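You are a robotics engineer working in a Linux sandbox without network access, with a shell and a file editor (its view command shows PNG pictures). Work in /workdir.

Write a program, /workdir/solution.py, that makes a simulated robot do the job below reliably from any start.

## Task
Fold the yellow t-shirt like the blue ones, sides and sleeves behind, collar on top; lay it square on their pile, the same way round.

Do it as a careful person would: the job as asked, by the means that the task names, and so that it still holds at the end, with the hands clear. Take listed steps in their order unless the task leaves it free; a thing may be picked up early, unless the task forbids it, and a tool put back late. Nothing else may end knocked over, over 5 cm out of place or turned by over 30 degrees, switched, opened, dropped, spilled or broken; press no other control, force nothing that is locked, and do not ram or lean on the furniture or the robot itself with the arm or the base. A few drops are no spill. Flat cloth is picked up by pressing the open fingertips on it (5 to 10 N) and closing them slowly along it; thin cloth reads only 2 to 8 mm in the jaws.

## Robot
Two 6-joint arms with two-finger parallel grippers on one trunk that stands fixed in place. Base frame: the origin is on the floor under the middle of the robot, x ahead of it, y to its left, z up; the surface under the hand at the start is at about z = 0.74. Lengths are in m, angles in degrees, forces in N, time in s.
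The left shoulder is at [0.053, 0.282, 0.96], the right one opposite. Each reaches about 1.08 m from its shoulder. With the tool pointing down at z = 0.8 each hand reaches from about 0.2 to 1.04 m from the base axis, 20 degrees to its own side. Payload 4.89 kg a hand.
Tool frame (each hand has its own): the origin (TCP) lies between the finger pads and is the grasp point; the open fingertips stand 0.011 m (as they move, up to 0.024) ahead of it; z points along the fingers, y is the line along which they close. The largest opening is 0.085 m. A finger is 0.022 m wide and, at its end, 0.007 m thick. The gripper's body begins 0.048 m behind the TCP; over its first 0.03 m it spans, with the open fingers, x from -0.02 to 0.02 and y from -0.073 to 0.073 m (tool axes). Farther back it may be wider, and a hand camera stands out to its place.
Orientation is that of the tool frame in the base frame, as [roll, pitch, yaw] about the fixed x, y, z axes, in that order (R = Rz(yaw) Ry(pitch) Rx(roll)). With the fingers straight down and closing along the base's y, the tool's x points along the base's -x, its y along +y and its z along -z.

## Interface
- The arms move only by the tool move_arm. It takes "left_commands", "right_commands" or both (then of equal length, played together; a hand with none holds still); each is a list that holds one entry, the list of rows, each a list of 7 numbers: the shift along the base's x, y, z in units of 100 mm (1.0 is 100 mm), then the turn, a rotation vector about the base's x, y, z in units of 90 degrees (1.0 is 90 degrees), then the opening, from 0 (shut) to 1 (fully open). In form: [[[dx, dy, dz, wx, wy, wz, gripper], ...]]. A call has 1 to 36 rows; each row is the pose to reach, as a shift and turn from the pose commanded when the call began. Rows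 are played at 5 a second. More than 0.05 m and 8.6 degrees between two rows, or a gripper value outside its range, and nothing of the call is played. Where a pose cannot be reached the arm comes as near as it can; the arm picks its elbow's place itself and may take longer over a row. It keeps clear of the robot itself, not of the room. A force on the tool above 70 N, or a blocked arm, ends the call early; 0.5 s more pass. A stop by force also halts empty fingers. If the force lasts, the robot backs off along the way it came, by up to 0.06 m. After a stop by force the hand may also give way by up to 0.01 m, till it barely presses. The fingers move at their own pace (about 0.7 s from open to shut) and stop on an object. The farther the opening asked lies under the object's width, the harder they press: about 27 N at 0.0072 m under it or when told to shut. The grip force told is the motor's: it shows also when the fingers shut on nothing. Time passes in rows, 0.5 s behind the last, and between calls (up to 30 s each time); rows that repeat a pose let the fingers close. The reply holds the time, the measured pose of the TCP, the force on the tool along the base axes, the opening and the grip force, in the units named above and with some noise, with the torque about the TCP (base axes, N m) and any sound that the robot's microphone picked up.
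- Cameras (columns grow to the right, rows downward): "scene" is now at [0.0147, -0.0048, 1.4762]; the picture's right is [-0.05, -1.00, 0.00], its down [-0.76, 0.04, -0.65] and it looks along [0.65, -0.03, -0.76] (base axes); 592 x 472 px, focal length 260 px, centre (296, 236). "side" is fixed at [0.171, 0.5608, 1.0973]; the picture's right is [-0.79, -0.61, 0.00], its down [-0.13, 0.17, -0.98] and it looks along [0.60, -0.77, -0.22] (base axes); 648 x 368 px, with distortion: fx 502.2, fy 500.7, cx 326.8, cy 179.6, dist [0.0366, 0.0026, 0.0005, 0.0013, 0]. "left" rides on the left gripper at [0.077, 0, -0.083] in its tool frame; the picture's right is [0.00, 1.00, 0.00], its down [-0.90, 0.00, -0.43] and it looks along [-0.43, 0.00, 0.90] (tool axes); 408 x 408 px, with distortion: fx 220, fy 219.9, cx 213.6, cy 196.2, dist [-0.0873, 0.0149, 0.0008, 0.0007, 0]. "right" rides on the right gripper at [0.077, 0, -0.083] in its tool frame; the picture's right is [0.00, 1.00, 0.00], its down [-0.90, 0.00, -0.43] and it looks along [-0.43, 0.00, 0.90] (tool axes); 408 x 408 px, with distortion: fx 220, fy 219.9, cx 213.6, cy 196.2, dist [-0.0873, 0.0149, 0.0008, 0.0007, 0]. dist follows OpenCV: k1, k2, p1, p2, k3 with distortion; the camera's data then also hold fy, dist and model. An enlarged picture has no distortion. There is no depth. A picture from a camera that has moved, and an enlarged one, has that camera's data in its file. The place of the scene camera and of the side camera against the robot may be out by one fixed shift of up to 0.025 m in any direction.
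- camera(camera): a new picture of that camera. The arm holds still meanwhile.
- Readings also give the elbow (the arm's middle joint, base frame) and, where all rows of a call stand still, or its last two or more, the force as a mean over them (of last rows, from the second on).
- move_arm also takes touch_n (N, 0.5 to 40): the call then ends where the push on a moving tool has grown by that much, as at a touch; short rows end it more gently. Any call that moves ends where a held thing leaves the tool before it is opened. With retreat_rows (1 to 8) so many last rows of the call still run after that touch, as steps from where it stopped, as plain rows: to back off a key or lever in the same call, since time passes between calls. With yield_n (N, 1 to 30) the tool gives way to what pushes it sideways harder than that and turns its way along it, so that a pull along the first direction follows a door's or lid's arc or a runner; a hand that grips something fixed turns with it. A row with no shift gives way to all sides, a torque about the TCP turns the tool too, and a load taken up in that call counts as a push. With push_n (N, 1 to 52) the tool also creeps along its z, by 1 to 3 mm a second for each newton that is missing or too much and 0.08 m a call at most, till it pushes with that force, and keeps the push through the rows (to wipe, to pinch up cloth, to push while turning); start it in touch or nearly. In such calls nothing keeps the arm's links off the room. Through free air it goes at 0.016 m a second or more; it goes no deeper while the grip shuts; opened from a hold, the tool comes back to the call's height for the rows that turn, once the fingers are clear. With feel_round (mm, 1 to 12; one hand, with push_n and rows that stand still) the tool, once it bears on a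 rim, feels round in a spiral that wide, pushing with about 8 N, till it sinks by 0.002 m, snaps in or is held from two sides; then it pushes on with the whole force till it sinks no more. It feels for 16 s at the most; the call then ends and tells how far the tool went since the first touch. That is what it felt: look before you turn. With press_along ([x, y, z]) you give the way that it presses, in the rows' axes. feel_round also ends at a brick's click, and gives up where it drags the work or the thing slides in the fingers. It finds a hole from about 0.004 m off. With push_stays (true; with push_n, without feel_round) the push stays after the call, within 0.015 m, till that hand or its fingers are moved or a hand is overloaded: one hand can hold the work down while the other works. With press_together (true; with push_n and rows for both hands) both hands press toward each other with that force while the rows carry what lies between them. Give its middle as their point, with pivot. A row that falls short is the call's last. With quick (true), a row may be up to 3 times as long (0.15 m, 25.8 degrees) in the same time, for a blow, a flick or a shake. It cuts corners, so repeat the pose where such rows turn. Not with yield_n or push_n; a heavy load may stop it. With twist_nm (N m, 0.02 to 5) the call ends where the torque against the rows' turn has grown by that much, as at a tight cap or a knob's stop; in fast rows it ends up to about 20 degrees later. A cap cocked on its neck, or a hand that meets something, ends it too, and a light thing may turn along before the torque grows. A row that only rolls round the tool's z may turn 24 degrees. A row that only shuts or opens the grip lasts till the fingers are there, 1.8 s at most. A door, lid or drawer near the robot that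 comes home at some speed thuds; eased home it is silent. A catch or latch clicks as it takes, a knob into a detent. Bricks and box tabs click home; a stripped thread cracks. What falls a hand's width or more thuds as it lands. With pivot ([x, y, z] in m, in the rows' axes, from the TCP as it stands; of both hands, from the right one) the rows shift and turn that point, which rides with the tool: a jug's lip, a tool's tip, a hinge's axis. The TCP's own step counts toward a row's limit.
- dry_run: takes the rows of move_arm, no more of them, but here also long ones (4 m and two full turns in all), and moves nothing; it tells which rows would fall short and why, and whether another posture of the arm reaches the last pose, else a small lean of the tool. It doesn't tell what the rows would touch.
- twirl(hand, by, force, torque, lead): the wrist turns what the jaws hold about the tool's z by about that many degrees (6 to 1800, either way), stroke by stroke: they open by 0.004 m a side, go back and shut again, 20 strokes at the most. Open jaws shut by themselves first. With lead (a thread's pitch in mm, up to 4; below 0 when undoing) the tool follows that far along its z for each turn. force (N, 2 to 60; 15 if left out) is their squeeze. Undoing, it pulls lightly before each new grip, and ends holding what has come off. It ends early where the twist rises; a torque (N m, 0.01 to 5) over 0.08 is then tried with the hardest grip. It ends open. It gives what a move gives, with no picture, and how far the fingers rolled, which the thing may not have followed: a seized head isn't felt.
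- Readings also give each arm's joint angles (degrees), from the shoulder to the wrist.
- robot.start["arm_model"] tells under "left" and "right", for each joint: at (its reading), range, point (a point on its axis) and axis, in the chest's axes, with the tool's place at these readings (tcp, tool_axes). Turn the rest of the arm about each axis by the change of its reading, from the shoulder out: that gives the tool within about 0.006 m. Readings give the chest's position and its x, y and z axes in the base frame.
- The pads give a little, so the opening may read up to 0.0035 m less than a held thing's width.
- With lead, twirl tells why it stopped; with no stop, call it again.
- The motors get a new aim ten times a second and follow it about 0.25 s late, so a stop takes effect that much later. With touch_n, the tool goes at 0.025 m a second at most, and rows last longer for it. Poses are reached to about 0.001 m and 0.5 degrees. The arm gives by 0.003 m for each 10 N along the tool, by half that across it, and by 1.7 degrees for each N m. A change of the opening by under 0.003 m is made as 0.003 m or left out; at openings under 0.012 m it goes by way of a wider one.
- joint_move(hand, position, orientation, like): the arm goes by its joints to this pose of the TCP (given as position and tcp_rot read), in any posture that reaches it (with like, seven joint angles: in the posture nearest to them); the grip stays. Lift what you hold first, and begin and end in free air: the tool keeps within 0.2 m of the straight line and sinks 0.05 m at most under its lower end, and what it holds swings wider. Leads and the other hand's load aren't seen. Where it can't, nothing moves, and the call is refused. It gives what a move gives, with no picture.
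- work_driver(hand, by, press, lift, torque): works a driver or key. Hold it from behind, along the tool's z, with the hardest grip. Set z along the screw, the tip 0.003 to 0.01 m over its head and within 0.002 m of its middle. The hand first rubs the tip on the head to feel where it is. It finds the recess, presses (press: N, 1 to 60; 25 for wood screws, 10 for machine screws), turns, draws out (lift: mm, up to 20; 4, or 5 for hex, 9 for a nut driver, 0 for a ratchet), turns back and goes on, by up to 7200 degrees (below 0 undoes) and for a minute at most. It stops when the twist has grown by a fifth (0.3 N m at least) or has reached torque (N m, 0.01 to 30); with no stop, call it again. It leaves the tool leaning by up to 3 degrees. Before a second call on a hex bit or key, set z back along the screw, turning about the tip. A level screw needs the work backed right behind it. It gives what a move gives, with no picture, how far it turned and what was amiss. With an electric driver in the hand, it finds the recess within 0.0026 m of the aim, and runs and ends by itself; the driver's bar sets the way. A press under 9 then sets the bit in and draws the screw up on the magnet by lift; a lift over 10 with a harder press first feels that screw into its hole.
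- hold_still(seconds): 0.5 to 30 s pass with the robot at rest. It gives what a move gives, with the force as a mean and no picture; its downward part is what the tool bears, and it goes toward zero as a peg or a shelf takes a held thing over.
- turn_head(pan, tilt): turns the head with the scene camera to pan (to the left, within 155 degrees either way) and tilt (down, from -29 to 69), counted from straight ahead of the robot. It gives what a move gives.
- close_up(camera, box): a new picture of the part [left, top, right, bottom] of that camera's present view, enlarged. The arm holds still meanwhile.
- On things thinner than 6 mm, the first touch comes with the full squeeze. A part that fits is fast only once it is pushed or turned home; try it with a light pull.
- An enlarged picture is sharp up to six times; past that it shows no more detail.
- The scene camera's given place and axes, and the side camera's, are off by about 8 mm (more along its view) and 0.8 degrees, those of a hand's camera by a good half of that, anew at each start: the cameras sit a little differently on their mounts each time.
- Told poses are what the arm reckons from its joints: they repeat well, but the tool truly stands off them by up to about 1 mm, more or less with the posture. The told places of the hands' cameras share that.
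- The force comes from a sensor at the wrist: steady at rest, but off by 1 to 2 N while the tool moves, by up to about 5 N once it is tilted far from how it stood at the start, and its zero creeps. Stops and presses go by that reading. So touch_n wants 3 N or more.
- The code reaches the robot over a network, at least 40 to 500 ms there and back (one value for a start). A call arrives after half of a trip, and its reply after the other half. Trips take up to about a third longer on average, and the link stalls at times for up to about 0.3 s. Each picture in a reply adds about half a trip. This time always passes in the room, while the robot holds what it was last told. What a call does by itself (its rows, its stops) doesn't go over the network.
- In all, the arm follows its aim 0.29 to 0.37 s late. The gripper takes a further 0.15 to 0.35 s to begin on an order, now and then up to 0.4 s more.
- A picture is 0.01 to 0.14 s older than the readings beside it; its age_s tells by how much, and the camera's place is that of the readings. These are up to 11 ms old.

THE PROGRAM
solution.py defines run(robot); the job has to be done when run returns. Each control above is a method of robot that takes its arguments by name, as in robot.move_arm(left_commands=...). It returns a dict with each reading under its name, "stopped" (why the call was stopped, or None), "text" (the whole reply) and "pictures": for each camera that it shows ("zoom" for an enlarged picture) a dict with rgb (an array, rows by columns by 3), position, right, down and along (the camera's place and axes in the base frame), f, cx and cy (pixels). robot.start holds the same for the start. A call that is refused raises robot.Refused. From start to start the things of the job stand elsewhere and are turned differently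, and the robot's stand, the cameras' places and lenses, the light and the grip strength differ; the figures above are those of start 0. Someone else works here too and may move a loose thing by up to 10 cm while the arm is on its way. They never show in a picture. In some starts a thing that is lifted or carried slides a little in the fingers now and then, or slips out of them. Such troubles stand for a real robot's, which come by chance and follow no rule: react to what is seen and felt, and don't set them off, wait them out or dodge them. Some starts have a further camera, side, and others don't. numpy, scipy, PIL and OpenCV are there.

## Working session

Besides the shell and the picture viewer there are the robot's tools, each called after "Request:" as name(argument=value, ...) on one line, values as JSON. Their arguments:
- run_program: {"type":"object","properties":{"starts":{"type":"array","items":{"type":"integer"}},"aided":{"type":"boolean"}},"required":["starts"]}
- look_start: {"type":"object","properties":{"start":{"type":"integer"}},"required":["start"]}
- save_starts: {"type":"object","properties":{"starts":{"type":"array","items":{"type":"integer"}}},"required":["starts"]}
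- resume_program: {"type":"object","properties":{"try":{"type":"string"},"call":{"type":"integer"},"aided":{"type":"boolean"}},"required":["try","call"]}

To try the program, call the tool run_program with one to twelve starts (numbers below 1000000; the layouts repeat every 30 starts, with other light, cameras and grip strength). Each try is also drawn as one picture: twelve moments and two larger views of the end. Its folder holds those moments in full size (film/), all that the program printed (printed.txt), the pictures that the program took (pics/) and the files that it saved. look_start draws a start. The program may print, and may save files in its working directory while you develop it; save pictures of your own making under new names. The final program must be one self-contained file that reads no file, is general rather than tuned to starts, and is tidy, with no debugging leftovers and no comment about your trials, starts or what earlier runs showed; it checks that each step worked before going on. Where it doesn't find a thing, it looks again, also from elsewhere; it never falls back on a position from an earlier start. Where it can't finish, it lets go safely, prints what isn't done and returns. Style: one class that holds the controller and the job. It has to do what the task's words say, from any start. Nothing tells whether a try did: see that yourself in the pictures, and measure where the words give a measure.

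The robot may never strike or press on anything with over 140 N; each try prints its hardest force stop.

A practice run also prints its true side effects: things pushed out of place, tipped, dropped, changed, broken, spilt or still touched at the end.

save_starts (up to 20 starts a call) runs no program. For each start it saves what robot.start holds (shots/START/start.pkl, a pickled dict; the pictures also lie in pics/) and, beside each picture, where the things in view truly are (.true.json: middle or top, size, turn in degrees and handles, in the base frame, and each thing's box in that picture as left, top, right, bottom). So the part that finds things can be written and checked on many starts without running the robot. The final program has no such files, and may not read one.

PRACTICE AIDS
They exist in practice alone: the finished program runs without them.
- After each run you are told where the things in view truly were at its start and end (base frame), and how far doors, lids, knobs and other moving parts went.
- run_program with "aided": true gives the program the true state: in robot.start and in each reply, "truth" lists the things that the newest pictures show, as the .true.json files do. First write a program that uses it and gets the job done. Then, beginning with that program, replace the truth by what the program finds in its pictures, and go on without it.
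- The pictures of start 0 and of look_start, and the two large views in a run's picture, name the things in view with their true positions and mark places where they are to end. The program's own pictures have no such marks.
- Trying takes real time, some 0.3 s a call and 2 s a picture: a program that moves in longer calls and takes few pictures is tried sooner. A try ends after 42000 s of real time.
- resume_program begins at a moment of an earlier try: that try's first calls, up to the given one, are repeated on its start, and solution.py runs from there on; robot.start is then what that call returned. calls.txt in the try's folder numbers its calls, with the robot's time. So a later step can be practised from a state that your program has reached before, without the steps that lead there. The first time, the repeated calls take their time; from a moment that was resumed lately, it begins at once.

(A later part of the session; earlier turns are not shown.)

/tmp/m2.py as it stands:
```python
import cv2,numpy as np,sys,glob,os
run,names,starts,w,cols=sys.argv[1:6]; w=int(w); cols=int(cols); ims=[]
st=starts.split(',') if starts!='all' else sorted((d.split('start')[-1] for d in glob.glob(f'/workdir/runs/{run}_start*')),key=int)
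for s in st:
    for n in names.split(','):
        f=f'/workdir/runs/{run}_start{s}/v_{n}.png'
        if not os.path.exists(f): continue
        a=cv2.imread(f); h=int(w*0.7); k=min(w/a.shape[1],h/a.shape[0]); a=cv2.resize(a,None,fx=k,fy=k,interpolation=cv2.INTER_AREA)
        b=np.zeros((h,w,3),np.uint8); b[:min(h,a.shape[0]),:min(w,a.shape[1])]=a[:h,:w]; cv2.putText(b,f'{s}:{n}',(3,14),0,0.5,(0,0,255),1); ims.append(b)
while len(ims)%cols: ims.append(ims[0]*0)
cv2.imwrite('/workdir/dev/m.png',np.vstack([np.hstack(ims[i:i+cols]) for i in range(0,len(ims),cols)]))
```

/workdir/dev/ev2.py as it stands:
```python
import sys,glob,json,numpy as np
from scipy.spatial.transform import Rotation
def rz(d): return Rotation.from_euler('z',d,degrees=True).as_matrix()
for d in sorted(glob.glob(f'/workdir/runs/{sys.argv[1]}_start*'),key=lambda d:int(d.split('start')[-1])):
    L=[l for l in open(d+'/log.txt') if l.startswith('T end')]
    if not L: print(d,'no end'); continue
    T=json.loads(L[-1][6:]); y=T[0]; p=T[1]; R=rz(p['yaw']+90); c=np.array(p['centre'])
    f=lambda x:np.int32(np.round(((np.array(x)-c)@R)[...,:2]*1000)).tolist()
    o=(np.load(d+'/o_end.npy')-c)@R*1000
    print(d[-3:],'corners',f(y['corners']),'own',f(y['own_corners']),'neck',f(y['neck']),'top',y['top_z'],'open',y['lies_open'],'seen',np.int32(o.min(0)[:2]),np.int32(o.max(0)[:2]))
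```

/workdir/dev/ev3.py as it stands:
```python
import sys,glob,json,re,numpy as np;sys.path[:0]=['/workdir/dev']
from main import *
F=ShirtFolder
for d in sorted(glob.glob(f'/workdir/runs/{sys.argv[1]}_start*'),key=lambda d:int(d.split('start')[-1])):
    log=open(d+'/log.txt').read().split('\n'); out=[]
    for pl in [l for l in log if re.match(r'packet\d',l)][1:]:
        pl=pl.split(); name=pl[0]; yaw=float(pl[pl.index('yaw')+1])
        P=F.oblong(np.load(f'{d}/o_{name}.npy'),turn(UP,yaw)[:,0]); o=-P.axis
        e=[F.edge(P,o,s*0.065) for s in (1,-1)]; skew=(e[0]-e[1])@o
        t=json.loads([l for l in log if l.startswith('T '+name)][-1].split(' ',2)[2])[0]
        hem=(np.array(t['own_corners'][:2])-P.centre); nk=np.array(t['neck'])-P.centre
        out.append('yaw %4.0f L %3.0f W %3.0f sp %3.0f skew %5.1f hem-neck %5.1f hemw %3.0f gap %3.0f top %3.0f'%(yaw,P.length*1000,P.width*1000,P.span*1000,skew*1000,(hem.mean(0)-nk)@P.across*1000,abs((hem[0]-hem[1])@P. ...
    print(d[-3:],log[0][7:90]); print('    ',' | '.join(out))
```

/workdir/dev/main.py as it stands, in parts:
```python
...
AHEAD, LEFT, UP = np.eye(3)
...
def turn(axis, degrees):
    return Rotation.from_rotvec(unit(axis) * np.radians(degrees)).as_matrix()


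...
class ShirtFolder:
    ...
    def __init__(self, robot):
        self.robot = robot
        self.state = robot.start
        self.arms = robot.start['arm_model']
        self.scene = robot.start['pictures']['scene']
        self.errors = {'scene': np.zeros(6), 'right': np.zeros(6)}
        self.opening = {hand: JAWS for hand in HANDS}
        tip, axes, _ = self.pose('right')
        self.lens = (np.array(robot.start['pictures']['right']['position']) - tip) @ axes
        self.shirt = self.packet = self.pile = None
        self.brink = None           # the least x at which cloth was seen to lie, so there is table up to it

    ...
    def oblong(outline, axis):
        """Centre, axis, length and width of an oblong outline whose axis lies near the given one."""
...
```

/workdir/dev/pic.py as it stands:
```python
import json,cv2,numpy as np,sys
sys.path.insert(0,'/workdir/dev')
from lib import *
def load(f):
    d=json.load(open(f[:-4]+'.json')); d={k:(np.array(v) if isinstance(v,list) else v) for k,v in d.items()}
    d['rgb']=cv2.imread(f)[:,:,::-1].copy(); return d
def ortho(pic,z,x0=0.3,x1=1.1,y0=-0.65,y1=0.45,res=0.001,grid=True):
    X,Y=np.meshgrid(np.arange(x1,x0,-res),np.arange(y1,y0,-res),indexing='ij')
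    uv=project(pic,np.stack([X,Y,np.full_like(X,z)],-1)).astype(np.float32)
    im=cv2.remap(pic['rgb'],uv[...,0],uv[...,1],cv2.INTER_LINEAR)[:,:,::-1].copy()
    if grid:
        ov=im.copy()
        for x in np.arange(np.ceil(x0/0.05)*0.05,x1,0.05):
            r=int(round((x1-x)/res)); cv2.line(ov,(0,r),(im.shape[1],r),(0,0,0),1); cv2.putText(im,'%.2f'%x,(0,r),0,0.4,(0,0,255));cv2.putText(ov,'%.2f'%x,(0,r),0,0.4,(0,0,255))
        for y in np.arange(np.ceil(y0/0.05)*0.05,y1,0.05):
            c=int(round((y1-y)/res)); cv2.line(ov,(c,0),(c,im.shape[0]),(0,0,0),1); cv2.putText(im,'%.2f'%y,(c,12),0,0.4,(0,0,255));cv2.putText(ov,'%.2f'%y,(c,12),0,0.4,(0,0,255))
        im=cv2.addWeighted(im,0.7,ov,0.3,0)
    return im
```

Request:
run_program(starts=[1203,3994,23315,45006,66669,93010,151511,299983,370369,600021,810023,990028], aided=true)

```text
start 1203: the program ran to its end; ended at 178 s after 111 calls; force stops 0; side effects: none; picture: runs/015_start1203/film.png
truly, at the start (base frame, m): yellow t-shirt middle [0.696, 0.1, 0.742], its own corners (two of the hem, then the upper outer ends) [[0.485, -0.092, 0.742], [0.447, 0.239, 0.742], [0.782, 0.363, 0.743], [0.839, -0.138, 0.743]], the middle of its top edge [0.898, 0.123, 0.742], 100% lying open; folded blue t-shirt middle [0.591, -0.302, 0.771], turned -90.0 degrees; folded blue t-shirt middle [0.601, -0.299, 0.75], turned -93.0 degrees
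truly, at the end (base frame, m): yellow t-shirt middle [0.589, -0.307, 0.794], its own corners (two of the hem, then the upper outer ends) [[0.671, -0.257, 0.785], [0.67, -0.353, 0.786], [0.628, -0.259, 0.797], [0.622, -0.309, 0.792]], the middle of its top edge [0.71, -0.315, 0.779], 29% lying open; folded blue t-shirt middle [0.591, -0.302, 0.771], turned -90.0 degrees; folded blue t-shirt middle [0.601, -0.299, 0.75], turned -93.0 degrees
truly, parts that move: door lever turns from 0 (shut) to 40 (open) degrees: -0 at the start, -0 to -0 on the way, -0 at the end
The yellow shirt lies folded on the pile.

start 3994: the program ran to its end; ended at 198 s after 112 calls; force stops 0; side effects: none; picture: runs/015_start3994/film.png
truly, at the start (base frame, m): yellow t-shirt middle [0.709, -0.081, 0.742], its own corners (two of the hem, then the upper outer ends) [[0.48, -0.251, 0.742], [0.475, 0.082, 0.742], [0.82, 0.173, 0.743], [0.827, -0.331, 0.743]], the middle of its top edge [0.912, -0.078, 0.742], 100% lying open; folded blue t-shirt middle [0.552, -0.51, 0.771], turned -90.0 degrees; folded blue t-shirt middle [0.563, -0.507, 0.75], turned -92.0 degrees
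truly, at the end (base frame, m): yellow t-shirt middle [0.545, -0.513, 0.793], its own corners (two of the hem, then the upper outer ends) [[0.631, -0.486, 0.786], [0.627, -0.55, 0.788], [0.588, -0.461, 0.791], [0.594, -0.566, 0.8]], the middle of its top edge [0.668, -0.516, 0.782], 28% lying open; folded blue t-shirt middle [0.552, -0.51, 0.771], turned -90.0 degrees; folded blue t-shirt middle [0.563, -0.507, 0.75], turned -92.0 degrees
truly, parts that move: door lever turns from 0 (shut) to 40 (open) degrees: -0 at the start, -0 to -0 on the way, -0 at the end
The yellow shirt lies folded on the pile.

start 23315: the program ran to its end; ended at 204 s after 112 calls; force stops 0; side effects: none; picture: runs/015_start23315/film.png
truly, at the start (base frame, m): yellow t-shirt middle [0.719, 0.094, 0.742], its own corners (two of the hem, then the upper outer ends) [[0.479, -0.06, 0.742], [0.497, 0.273, 0.742], [0.848, 0.339, 0.743], [0.82, -0.165, 0.743]], the middle of its top edge [0.922, 0.082, 0.742], 100% lying open; folded blue t-shirt middle [0.539, -0.294, 0.771], turned -84.0 degrees; folded blue t-shirt middle [0.551, -0.286, 0.75], turned -87.0 degrees
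truly, at the end (base frame, m): yellow t-shirt middle [0.541, -0.293, 0.795], its own corners (two of the hem, then the upper outer ends) [[0.62, -0.238, 0.783], [0.631, -0.342, 0.786], [0.581, -0.242, 0.796], [0.579, -0.287, 0.794]], the middle of its top edge [0.66, -0.285, 0.775], 28% lying open; folded blue t-shirt middle [0.539, -0.292, 0.771], turned -83.0 degrees; folded blue t-shirt middle [0.551, -0.284, 0.75], turned -86.0 degrees
truly, parts that move: door lever turns from 0 (shut) to 40 (open) degrees: -0 at the start, -0 to -0 on the way, -0 at the end
The yellow shirt lies folded on the pile.

start 45006: the program ran to its end; ended at 187 s after 112 calls; force stops 0; side effects: none; picture: runs/015_start45006/film.png
truly, at the start (base frame, m): yellow t-shirt middle [0.717, 0.106, 0.742], its own corners (two of the hem, then the upper outer ends) [[0.5, -0.08, 0.742], [0.472, 0.252, 0.742], [0.81, 0.367, 0.743], [0.853, -0.136, 0.743]], the middle of its top edge [0.919, 0.122, 0.742], 100% lying open; folded blue t-shirt middle [0.612, -0.283, 0.771], turned -80.0 degrees; folded blue t-shirt middle [0.623, -0.271, 0.75], turned -83.0 degrees
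truly, at the end (base frame, m): yellow t-shirt middle [0.608, -0.284, 0.794], its own corners (two of the hem, then the upper outer ends) [[0.681, -0.213, 0.791], [0.703, -0.321, 0.787], [0.641, -0.228, 0.794], [0.654, -0.333, 0.799]], the middle of its top edge [0.727, -0.272, 0.782], 29% lying open; folded blue t-shirt middle [0.612, -0.283, 0.771], turned -80.0 degrees; folded blue t-shirt middle [0.623, -0.271, 0.75], turned -83.0 degrees
The yellow shirt lies folded on the pile.

start 66669: the program ran to its end; ended at 177 s after 111 calls; force stops 0; side effects: none; picture: runs/015_start66669/film.png
truly, at the start (base frame, m): yellow t-shirt middle [0.605, -0.05, 0.742], its own corners (two of the hem, then the upper outer ends) [[0.363, -0.2, 0.742], [0.386, 0.132, 0.742], [0.737, 0.193, 0.743], [0.702, -0.31, 0.743]], the middle of its top edge [0.807, -0.065, 0.742], 100% lying open; folded blue t-shirt middle [0.507, -0.428, 0.771], turned -91.0 degrees; folded blue t-shirt middle [0.517, -0.426, 0.75], turned -94.0 degrees
truly, at the end (base frame, m): yellow t-shirt middle [0.498, -0.429, 0.794], its own corners (two of the hem, then the upper outer ends) [[0.585, -0.398, 0.788], [0.575, -0.472, 0.789], [0.539, -0.387, 0.79], [0.529, -0.489, 0.797]], the middle of its top edge [0.622, -0.427, 0.782], 29% lying open; folded blue t-shirt middle [0.507, -0.428, 0.771], turned -91.0 degrees; folded blue t-shirt middle [0.517, -0.426, 0.75], turned -94.0 degrees
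The yellow shirt lies folded on the pile.

start 93010: the program ran to its end; ended at 194 s after 112 calls; force stops 0; side effects: none; picture: runs/015_start93010/film.png
truly, at the start (base frame, m): yellow t-shirt middle [0.637, -0.103, 0.742], its own corners (two of the hem, then the upper outer ends) [[0.426, -0.295, 0.742], [0.388, 0.035, 0.742], [0.722, 0.161, 0.743], [0.78, -0.341, 0.743]], the middle of its top edge [0.839, -0.08, 0.742], 100% lying open; folded blue t-shirt middle [0.547, -0.491, 0.771], turned -83.0 degrees; folded blue t-shirt middle [0.558, -0.482, 0.75], turned -85.0 degrees; door lever middle [0.972, 0.411, 1.021], turned to -0.0 degrees (shut 0.0, open 40.0)
truly, at the end (base frame, m): yellow t-shirt middle [0.542, -0.494, 0.795], its own corners (two of the hem, then the upper outer ends) [[0.612, -0.471, 0.798], [0.631, -0.54, 0.787], [0.595, -0.453, 0.791], [0.592, -0.546, 0.804]], the middle of its top edge [0.66, -0.476, 0.782], 28% lying open; folded blue t-shirt middle [0.547, -0.491, 0.771], turned -83.0 degrees; folded blue t-shirt middle [0.558, -0.482, 0.75], turned -85.0 degrees
truly, parts that move: door lever turns from 0 (shut) to 40 (open) degrees: -0 at the start, -0 to -0 on the way, -0 at the end
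The yellow shirt lies folded on the pile.

start 151511: the program ran to its end; ended at 182 s after 110 calls; force stops 0; side effects: none; picture: runs/015_start151511/film.png
truly, at the start (base frame, m): yellow t-shirt middle [0.67, 0.106, 0.742], its own corners (two of the hem, then the upper outer ends) [[0.444, -0.067, 0.742], [0.434, 0.266, 0.742], [0.777, 0.362, 0.743], [0.792, -0.143, 0.743]], the middle of its top edge [0.873, 0.112, 0.742], 100% lying open; folded blue t-shirt middle [0.595, -0.292, 0.771], turned -82.0 degrees; folded blue t-shirt middle [0.606, -0.282, 0.75], turned -84.0 degrees
truly, at the end (base frame, m): yellow t-shirt middle [0.591, -0.295, 0.795], its own corners (two of the hem, then the upper outer ends) [[0.656, -0.238, 0.793], [0.678, -0.331, 0.79], [0.629, -0.241, 0.794], [0.637, -0.337, 0.801]], the middle of its top edge [0.71, -0.285, 0.783], 28% lying open; folded blue t-shirt middle [0.595, -0.292, 0.771], turned -82.0 degrees; folded blue t-shirt middle [0.606, -0.282, 0.75], turned -84.0 degrees
truly, parts that move: door lever turns from 0 (shut) to 40 (open) degrees: -0 at the start, -0 to -0 on the way, -0 at the end
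The yellow shirt lies folded on the pile.

start 299983: the program ran to its end; ended at 222 s after 112 calls; force stops 0; side effects: none; picture: runs/015_start299983/film.png
truly, at the start (base frame, m): yellow t-shirt middle [0.712, -0.097, 0.742], its own corners (two of the hem, then the upper outer ends) [[0.494, -0.282, 0.742], [0.468, 0.05, 0.742], [0.807, 0.163, 0.743], [0.846, -0.34, 0.743]], the middle of its top edge [0.914, -0.082, 0.742], 100% lying open; folded blue t-shirt middle [0.585, -0.471, 0.771], turned -88.0 degrees; folded blue t-shirt middle [0.595, -0.466, 0.75], turned -91.0 degrees
truly, at the end (base frame, m): yellow t-shirt middle [0.58, -0.471, 0.794], its own corners (two of the hem, then the upper outer ends) [[0.671, -0.424, 0.786], [0.66, -0.523, 0.789], [0.619, -0.428, 0.791], [0.622, -0.508, 0.798]], the middle of its top edge [0.702, -0.468, 0.782], 29% lying open; folded blue t-shirt middle [0.585, -0.471, 0.771], turned -88.0 degrees; folded blue t-shirt middle [0.595, -0.466, 0.75], turned -91.0 degrees
The yellow shirt lies folded on the pile.

start 370369: the program ran to its end; ended at 166 s after 113 calls; force stops 0; side effects: none; picture: runs/015_start370369/film.png
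truly, at the start (base frame, m): yellow t-shirt middle [0.601, -0.067, 0.742], its own corners (two of the hem, then the upper outer ends) [[0.38, -0.248, 0.742], [0.36, 0.085, 0.742], [0.7, 0.191, 0.743], [0.731, -0.312, 0.743]], the middle of its top edge [0.804, -0.055, 0.742], 100% lying open; folded blue t-shirt middle [0.646, -0.466, 0.771], turned -90.0 degrees; folded blue t-shirt middle [0.656, -0.462, 0.75], turned -92.0 degrees
truly, at the end (base frame, m): yellow t-shirt middle [0.646, -0.464, 0.794], its own corners (two of the hem, then the upper outer ends) [[0.728, -0.432, 0.79], [0.736, -0.512, 0.786], [0.691, -0.42, 0.791], [0.684, -0.468, 0.791]], the middle of its top edge [0.764, -0.464, 0.777], 29% lying open; folded blue t-shirt middle [0.644, -0.465, 0.771], turned -89.0 degrees; folded blue t-shirt middle [0.655, -0.461, 0.75], turned -92.0 degrees
The yellow shirt lies folded on the pile.

start 600021: the program ran to its end; ended at 171 s after 110 calls; force stops 0; side effects: none; picture: runs/015_start600021/film.png
truly, at the start (base frame, m): yellow t-shirt middle [0.688, -0.047, 0.742], its own corners (two of the hem, then the upper outer ends) [[0.457, -0.214, 0.742], [0.456, 0.119, 0.742], [0.802, 0.206, 0.743], [0.803, -0.299, 0.743]], the middle of its top edge [0.891, -0.046, 0.742], 100% lying open; folded blue t-shirt middle [0.562, -0.422, 0.771], turned -77.0 degrees; folded blue t-shirt middle [0.573, -0.41, 0.75], turned -80.0 degrees
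truly, at the end (base frame, m): yellow t-shirt middle [0.562, -0.426, 0.794], its own corners (two of the hem, then the upper outer ends) [[0.621, -0.375, 0.796], [0.65, -0.467, 0.786], [0.62, -0.377, 0.789], [0.62, -0.459, 0.801]], the middle of its top edge [0.683, -0.407, 0.774], 30% lying open; folded blue t-shirt middle [0.562, -0.422, 0.771], turned -77.0 degrees; folded blue t-shirt middle [0.573, -0.41, 0.75], turned -80.0 degrees
truly, parts that move: door lever turns from 0 (shut) to 40 (open) degrees: -0 at the start, -0 to -0 on the way, -0 at the end
The yellow shirt lies folded on the pile.

start 810023: the program ran to its end; ended at 174 s after 113 calls; force stops 0; side effects: none; picture: runs/015_start810023/film.png
truly, at the start (base frame, m): yellow t-shirt middle [0.695, -0.105, 0.742], its own corners (two of the hem, then the upper outer ends) [[0.465, -0.273, 0.742], [0.462, 0.06, 0.742], [0.808, 0.148, 0.743], [0.812, -0.356, 0.743]], the middle of its top edge [0.898, -0.104, 0.742], 100% lying open; folded blue t-shirt middle [0.56, -0.492, 0.771], turned -83.0 degrees; folded blue t-shirt middle [0.572, -0.483, 0.75], turned -85.0 degrees
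truly, at the end (base frame, m): yellow t-shirt middle [0.551, -0.494, 0.793], its own corners (two of the hem, then the upper outer ends) [[0.633, -0.454, 0.789], [0.638, -0.546, 0.79], [0.579, -0.442, 0.79], [0.6, -0.535, 0.8]], the middle of its top edge [0.672, -0.471, 0.783], 30% lying open; folded blue t-shirt middle [0.56, -0.492, 0.771], turned -83.0 degrees; folded blue t-shirt middle [0.572, -0.483, 0.75], turned -85.0 degrees
truly, parts that move: door lever turns from 0 (shut) to 40 (open) degrees: -0 at the start, -0 to -0 on the way, -0 at the end
The yellow shirt lies folded on the pile.

start 990028: the program ran to its end; ended at 168 s after 109 calls; force stops 0; side effects: none; picture: runs/015_start990028/film.png
truly, at the start (base frame, m): yellow t-shirt middle [0.671, -0.104, 0.742], its own corners (two of the hem, then the upper outer ends) [[0.421, -0.24, 0.742], [0.462, 0.091, 0.742], [0.816, 0.132, 0.743], [0.753, -0.368, 0.743]], the middle of its top edge [0.872, -0.129, 0.742], 100% lying open; folded blue t-shirt middle [0.497, -0.484, 0.771], turned -96.0 degrees; folded blue t-shirt middle [0.507, -0.487, 0.75], turned -99.0 degrees
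truly, at the end (base frame, m): yellow t-shirt middle [0.496, -0.484, 0.794], its own corners (two of the hem, then the upper outer ends) [[0.581, -0.461, 0.788], [0.578, -0.546, 0.786], [0.549, -0.451, 0.792], [0.534, -0.494, 0.79]], the middle of its top edge [0.614, -0.492, 0.78], 28% lying open; folded blue t-shirt middle [0.496, -0.484, 0.771], turned -96.0 degrees; folded blue t-shirt middle [0.507, -0.487, 0.75], turned -99.0 degrees
truly, parts that move: door lever turns from 0 (shut) to 40 (open) degrees: -0 at the start, -0 to -0 on the way, -0 at the end
The yellow shirt lies folded on the pile.
```

```bash
cd /workdir; python dev/ev2.py 015; python dev/ev3.py 015; python dev/crop.py 015 end all 400 4; cp dev/m.png dev/m1.png; python dev/crop.py 015 packet2,packet3 all 300 6; cp dev/m.png dev/m2.png; grep -a -h -E "False|dry" runs/015_start*/log.txt | grep -v "^moved" | cut -c1-200
```

```text
203 corners [[-110, -82], [107, -104], [117, 77], [-103, 77]] own [[80, 45], [79, -51], [37, 43], [31, -7]] neck [119, -13] top 0.814 open 0.29 seen [-114 -105] [125  93]
994 corners [[-103, 80], [-113, -80], [105, -97], [110, 86]] own [[79, 24], [75, -40], [36, 49], [42, -56]] neck [116, -6] top 0.813 open 0.28 seen [-117 -100] [121  91]
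315 corners [[-97, 79], [-95, -84], [111, -99], [113, 93]] own [[87, 44], [85, -61], [48, 45], [40, 0]] neck [121, -8] top 0.817 open 0.28 seen [-106 -103] [128  96]
006 corners [[-104, 79], [-102, -85], [104, -100], [112, 83]] own [[80, 57], [83, -53], [38, 49], [33, -57]] neck [115, -9] top 0.813 open 0.29 seen [-111 -102] [121 103]
669 corners [[-102, 86], [-104, -85], [109, -88], [110, 84]] own [[77, 31], [69, -43], [31, 42], [23, -61]] neck [115, 3] top 0.814 open 0.29 seen [-115  -94] [119  95]
010 corners [[-100, 83], [-105, -76], [88, -106], [109, 92]] own [[67, 12], [77, -59], [52, 32], [38, -60]] neck [114, 1] top 0.82 open 0.28 seen [-111 -104] [121  97]
511 corners [[-94, 89], [-105, -83], [104, -100], [103, 91]] own [[68, 45], [77, -50], [41, 46], [35, -50]] neck [115, -9] top 0.817 open 0.28 seen [-113 -105] [117  90]
983 corners [[-99, 88], [-112, -82], [106, -93], [112, 90]] own [[88, 44], [73, -55], [35, 42], [36, -38]] neck [117, -1] top 0.814 open 0.29 seen [-115 -100] [123  99]
369 corners [[-95, 84], [-99, -77], [106, -100], [115, 90]] own [[85, 32], [91, -49], [48, 44], [40, -4]] neck [120, -1] top 0.815 open 0.29 seen [-107  -98] [126  97]
021 corners [[-98, 82], [-109, -74], [101, -112], [115, 88]] own [[68, 33], [76, -64], [67, 31], [48, -49]] neck [121, -13] top 0.816 open 0.3 seen [-113 -114] [123  93]
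023 corners [[-107, 79], [-108, -87], [102, -93], [106, 99]] own [[77, 29], [71, -63], [25, 47], [34, -48]] neck [114, 7] top 0.814 open 0.3 seen [-117 -102] [122 101]
028 corners [[-102, -76], [109, -96], [110, 94], [-99, 84]] own [[82, 32], [88, -53], [49, 38], [39, -6]] neck [118, 4] top 0.814 open 0.28 seen [-107  -98] [125 102]
203 3 {}
     yaw    7 L 234 W 178 sp 182 skew  -1.8 hem-neck   1.0 hemw  52 gap  24 top  41 | yaw -179 L 234 W 177 sp 182 skew  -3.3 hem-neck   0.8 hemw  51 gap  24 top  40
994 4 {'PIVOT': 0.0}
     yaw    0 L 234 W 178 sp 180 skew  -1.9 hem-neck   5.1 hemw  46 gap  26 top  34 | yaw  179 L 235 W 178 sp 181 skew  -4.8 hem-neck   5.6 hemw  44 gap  27 top  33
315 5 {'PIVOT': 0.0, 'HEM_ALLOWANCE': -0.001}
     yaw   -4 L 230 W 182 sp 187 skew  -4.5 hem-neck   6.1 hemw  53 gap  19 top  36 | yaw -176 L 231 W 182 sp 188 skew  -7.5 hem-neck   5.9 hemw  53 gap  19 top  35
006 6 {}
     yaw    5 L 227 W 183 sp 186 skew  -3.8 hem-neck  -3.2 hemw  51 gap  15 top  39 | yaw -172 L 230 W 183 sp 187 skew  -7.7 hem-neck  -2.5 hemw  52 gap  14 top  36
669 9 {'PIVOT': 0.04}
     yaw   -3 L 233 W 182 sp 185 skew  -5.3 hem-neck   2.8 hemw  52 gap  22 top  37 | yaw  180 L 233 W 182 sp 185 skew  -6.9 hem-neck   3.4 hemw  51 gap  23 top  34
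010 10 {}
     yaw    8 L 230 W 181 sp 190 skew  -6.0 hem-neck  13.4 hemw  48 gap  19 top  39 | yaw -174 L 229 W 180 sp 189 skew  -6.0 hem-neck  14.6 hemw  48 gap  18 top  39
511 11 {}
     yaw    2 L 228 W 180 sp 183 skew  -1.5 hem-neck  -5.4 hemw  52 gap  17 top  34 | yaw -172 L 231 W 179 sp 183 skew  -4.4 hem-neck  -5.5 hemw  52 gap  17 top  31
983 13 {}
     yaw    2 L 233 W 188 sp 191 skew  -1.3 hem-neck  10.3 hemw  65 gap  21 top  35 | yaw -177 L 232 W 187 sp 190 skew  -3.3 hem-neck  10.5 hemw  65 gap  21 top  33
369 19 {'PIVOT': 0.04, 'HEM_ALLOWANCE': -0.001}
     yaw    3 L 231 W 181 sp 188 skew  -4.6 hem-neck  -5.3 hemw  52 gap  15 top  34 | yaw -179 L 231 W 179 sp 185 skew  -7.3 hem-neck  -5.3 hemw  51 gap  17 top  33
021 21 {}
     yaw   -2 L 235 W 176 sp 179 skew  -5.5 hem-neck   3.7 hemw  51 gap  31 top  39 | yaw -168 L 238 W 178 sp 182 skew  -8.5 hem-neck   4.5 hemw  51 gap  32 top  38
023 23 {'PIVOT': 0.0}
     yaw   -0 L 234 W 189 sp 193 skew  -6.7 hem-neck  17.8 hemw  68 gap  23 top  38 | yaw -176 L 235 W 188 sp 194 skew  -8.3 hem-neck  19.2 hemw  67 gap  22 top  34
028 28 {'HEM_ALLOWANCE': -0.001}
     yaw   -8 L 232 W 183 sp 187 skew  -4.4 hem-neck  -1.9 hemw  49 gap  20 top  34 | yaw  174 L 232 W 182 sp 187 skew  -5.3 hem-neck  -1.3 hemw  49 gap  20 top  33
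play 36 {'touch_n': 3} False t=33.9 wall=98 l:[0.52, 0.3, 0.94] F-0.4 w0.0851 r:[0.589, -0.301, 0.781] F0.3 w0.0 stopped in row 25 (right hand): the force on the tool changed by as much as was asked; 
play 36 {'touch_n': 3} False t=33.0 wall=95 l:[0.52, 0.301, 0.94] F-0.1 w0.0853 r:[0.593, -0.292, 0.782] F0.0 w0.0 stopped in row 25 (right hand): the force on the tool changed by as much as was asked
play 36 {'touch_n': 3} False t=38.3 wall=111 l:[0.52, 0.3, 0.94] F0.0 w0.0851 r:[0.539, -0.29, 0.779] F1.8 w0.0 stopped in row 26 (right hand): the force on the tool changed by as much as was asked; t
play 36 {'touch_n': 3} False t=41.8 wall=115 l:[0.52, 0.3, 0.94] F-0.2 w0.0853 r:[0.583, -0.469, 0.781] F-0.6 w0.0 stopped in row 26 (right hand): the force on the tool changed by as much as was asked
play 36 {'touch_n': 3} False t=29.6 wall=93 l:[0.52, 0.3, 0.941] F0.2 w0.0853 r:[0.646, -0.464, 0.781] F0.2 w0.0 stopped in row 25 (right hand): the force on the tool changed by as much as was asked; 
play 36 {'touch_n': 3} False t=35.1 wall=101 l:[0.52, 0.3, 0.94] F-0.2 w0.0851 r:[0.55, -0.509, 0.781] F0.0 w0.0 stopped in row 25 (right hand): the force on the tool changed by as much as was asked; 
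play 36 {'touch_n': 3} False t=34.0 wall=103 l:[0.52, 0.3, 0.94] F-0.2 w0.0852 r:[0.61, -0.28, 0.781] F0.5 w0.0 stopped in row 25 (right hand): the force on the tool changed by as much as was asked; t
play 36 {'touch_n': 3} False t=31.4 wall=97 l:[0.52, 0.3, 0.94] F-0.8 w0.0852 r:[0.561, -0.422, 0.78] F0.8 w0.0 stopped in row 26 (right hand): the force on the tool changed by as much as was asked; t
play 36 {'touch_n': 3} False t=32.6 wall=93 l:[0.519, 0.3, 0.94] F0.5 w0.0852 r:[0.506, -0.426, 0.78] F0.1 w0.0 stopped in row 25 (right hand): the force on the tool changed by as much as was asked; t
play 36 {'touch_n': 3} False t=30.9 wall=96 l:[0.52, 0.3, 0.94] F-0.3 w0.0851 r:[0.558, -0.492, 0.781] F-0.3 w0.0 stopped in row 26 (right hand): the force on the tool changed by as much as was asked;
play 36 {'touch_n': 3} False t=34.9 wall=100 l:[0.52, 0.3, 0.94] F-0.1 w0.0853 r:[0.545, -0.489, 0.781] F0.9 w0.0 stopped in row 25 (right hand): the force on the tool changed by as much as was asked;
play 36 {'touch_n': 3} False t=30.2 wall=94 l:[0.52, 0.3, 0.94] F-0.7 w0.0851 r:[0.497, -0.482, 0.781] F0.4 w0.0 stopped in row 25 (right hand): the force on the tool changed by as much as was asked; 
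```

View /workdir/dev/m1.png

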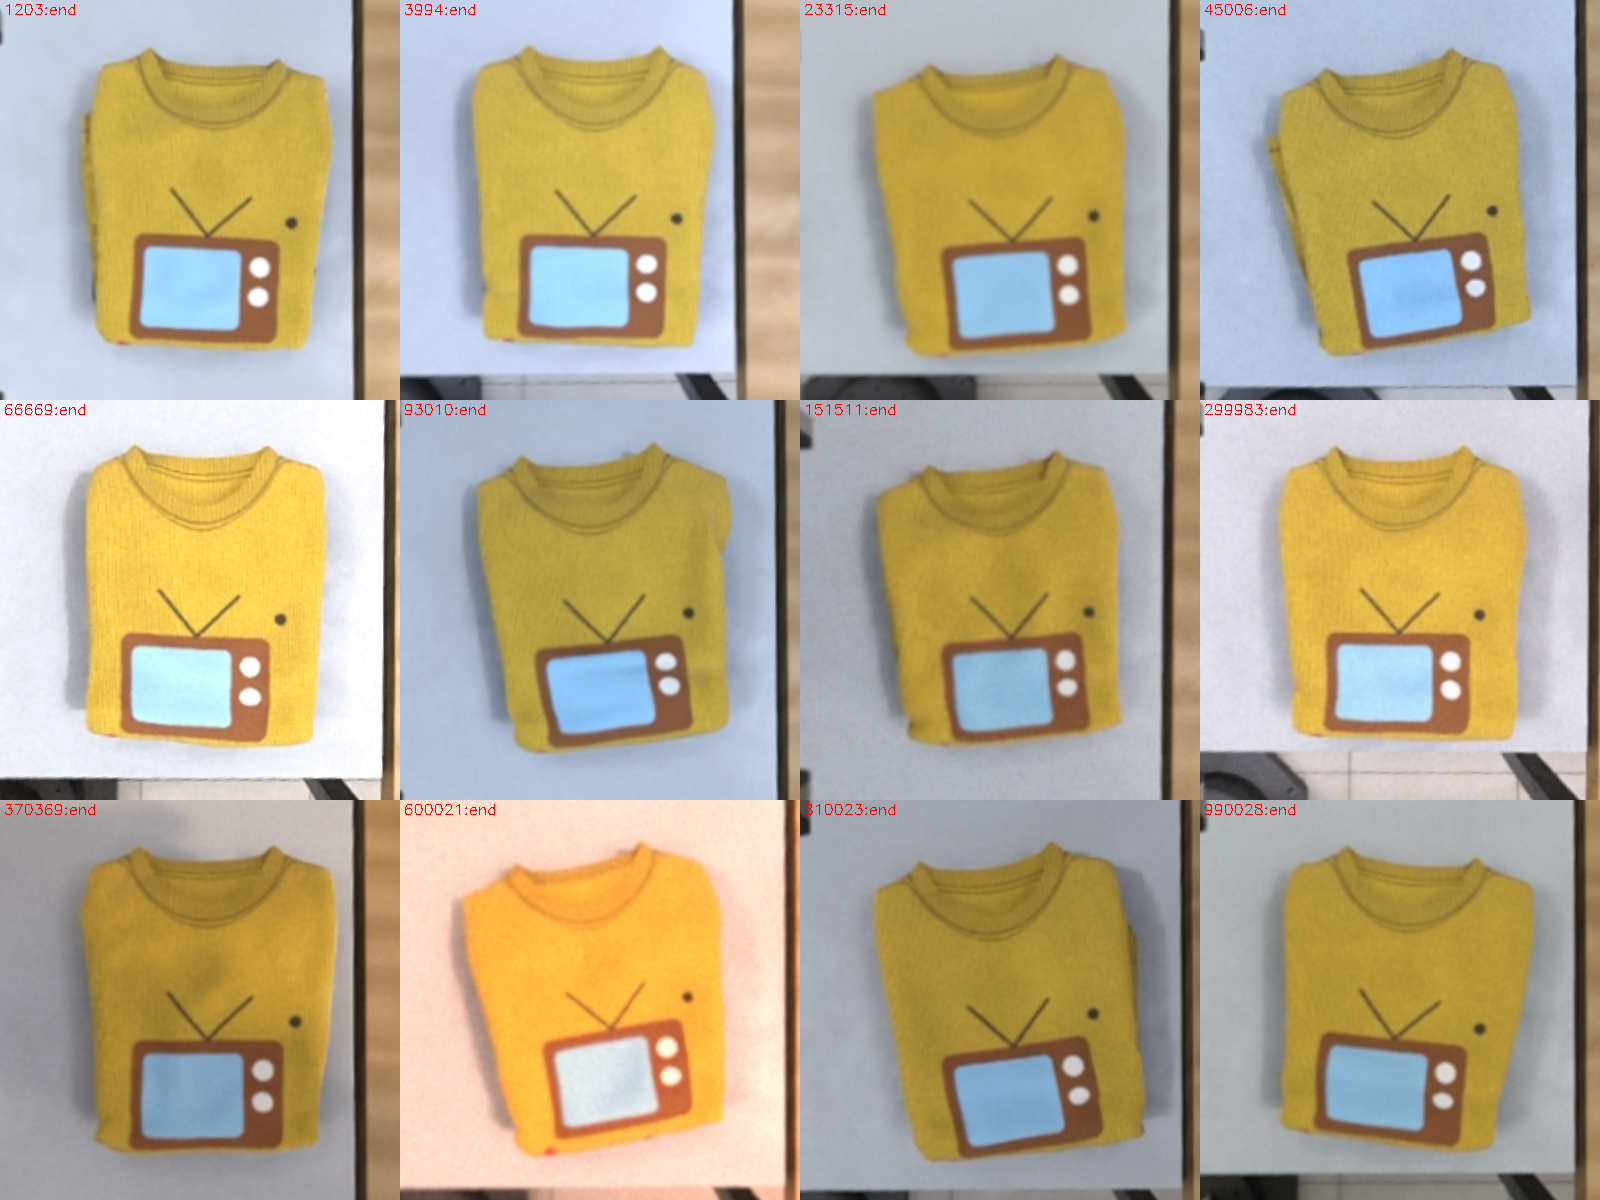

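View /workdir/dev/m2.png

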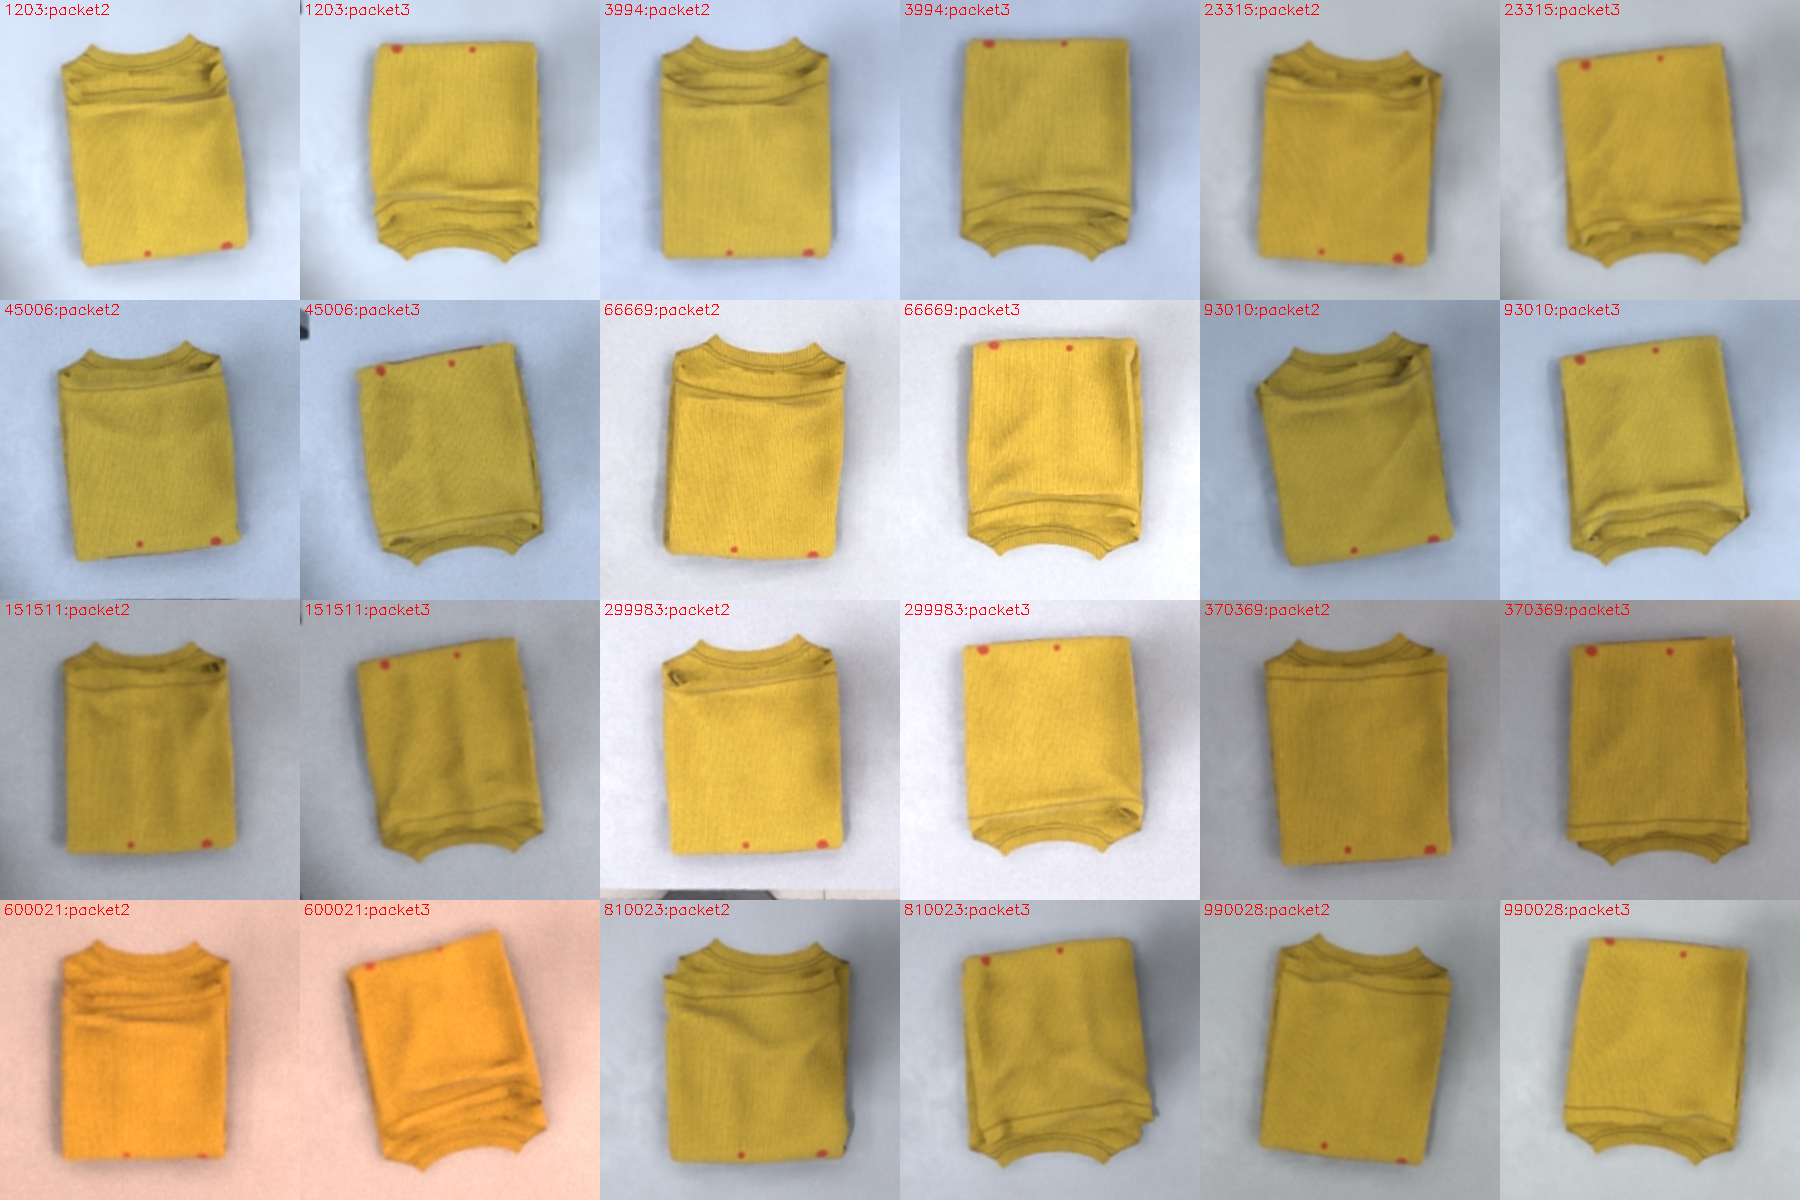

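```bash
cd /workdir; cat > dev/ev4.py <<'E'
import sys,glob,json,re,numpy as np;sys.path[:0]=['/workdir/dev']
from main import *
F=ShirtFolder
def prof(d,name,yaw,z):
    o=np.load(f'{d}/o_{name}.npy'); eye=np.array(json.load(open(f'{d}/v_{name}.json'))['position']); o=eye+(o-eye)*(eye[2]-z)/(eye[2]-o[0,2])
    P=F.oblong(o,turn(UP,yaw)[:,0]); u=o@P.axis; v=(o-P.centre)@P.across; u=u-u.min()
    st=[0.012,0.03,0.06,0.09,0.12,0.15,0.18,0.2]+([0.24,0.28,0.32,0.36,0.39] if P.length>0.3 else [])
    return np.array([[v[np.abs(u-s)<0.004].max(),v[np.abs(u-s)<0.004].min()] for s in st])*1000
A={}
for d in sorted(glob.glob(f'/workdir/runs/{sys.argv[1]}_start*'),key=lambda d:int(d.split('start')[-1])):
    log=open(d+'/log.txt').read().split('\n'); row=[]
    for name,z in (('packet1',0.748),('packet3',0.754),('end',0.80)):
        pl=[l for l in log if l.startswith(name+' c')][-1].split(); p=prof(d,name,float(pl[pl.index('yaw')+1]),z); A.setdefault(name,[]).append(p)
        row.append(str(np.int32(p[:,0]-p[:,1])))
    print(d[-3:],*row)
for k,v in A.items(): m=np.mean(v,0); print(k,np.int32(m[:,0]),np.int32(m[:,1]),np.int32(m[:,0]-m[:,1]))
E
python dev/ev4.py 015; python dev/ev4.py 014 | tail -3; python /tmp/m2.py 015 ends all 480 4
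```

```text
203 [172 174 175 174 173 173 173 173 172 171 171 170 169] [170 172 177 179 177 176 171 167] [164 166 171 179 187 193 191 179]
994 [167 170 172 173 174 173 173 175 175 174 175 176 177] [170 169 174 176 177 176 176 175] [164 166 169 171 176 183 186 182]
315 [176 176 178 178 176 177 177 178 180 179 181 182 181] [174 176 178 178 179 181 183 180] [170 170 176 179 185 193 190 184]
006 [175 176 177 179 177 178 177 178 179 177 178 177 176] [171 174 178 182 184 183 179 176] [169 169 175 183 188 196 199 181]
669 [171 172 171 173 174 174 174 175 176 175 177 178 179] [172 175 176 180 182 181 178 180] [173 176 175 177 180 184 183 179]
010 [174 176 177 178 178 177 178 177 177 175 173 177 187] [167 169 171 176 178 180 184 181] [165 169 172 177 181 190 194 190]
511 [174 175 176 177 176 176 178 178 177 176 177 178 177] [173 175 177 179 178 175 176 174] [169 172 174 179 184 189 188 183]
983 [180 182 183 183 181 180 180 180 179 179 181 179 182] [176 179 181 184 187 186 186 182] [175 177 176 179 186 192 191 186]
369 [170 171 172 172 170 170 171 171 172 172 173 172 172] [165 167 172 175 179 181 182 183] [164 166 170 176 180 188 190 184]
021 [169 171 169 173 174 174 174 175 174 172 177 178 177] [168 169 172 175 176 178 178 176] [163 168 178 183 188 197 199 193]
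023 [180 181 181 182 179 178 177 177 178 177 177 179 179] [175 179 181 184 186 187 189 182] [171 179 183 185 190 196 190 188]
028 [168 170 172 174 174 174 173 173 174 174 176 178 179] [167 171 176 180 182 183 184 182] [166 167 172 179 186 192 195 190]
packet1 [87 87 88 88 87 87 87 88 88 88 88 88 89] [-86 -87 -87 -88 -88 -88 -87 -87 -88 -87 -88 -88 -89] [173 174 175 176 175 175 175 176 176 175 176 177 178]
packet3 [85 86 88 89 90 90 90 88] [-85 -86 -88 -89 -90 -90 -90 -90] [171 173 176 179 181 181 181 178]
end [84 85 87 89 92 95 96 92] [-84 -85 -87 -89 -92 -95 -95 -92] [168 170 174 179 184 191 191 185]
packet1 [90 90 91 91 91 91 91 91 91 91 91 91 91] [-90 -91 -91 -92 -92 -91 -91 -91 -91 -90 -91 -93 -93] [180 181 183 183 184 183 183 183 183 182 183 184 184]
packet3 [88 89 91 92 93 92 92 91] [-91 -91 -91 -91 -92 -92 -93 -91] [179 180 182 184 185 185 185 182]
end [87 88 90 92 95 98 99 95] [-86 -88 -90 -92 -95 -98 -98 -95] [174 176 181 185 190 196 197 191]
```

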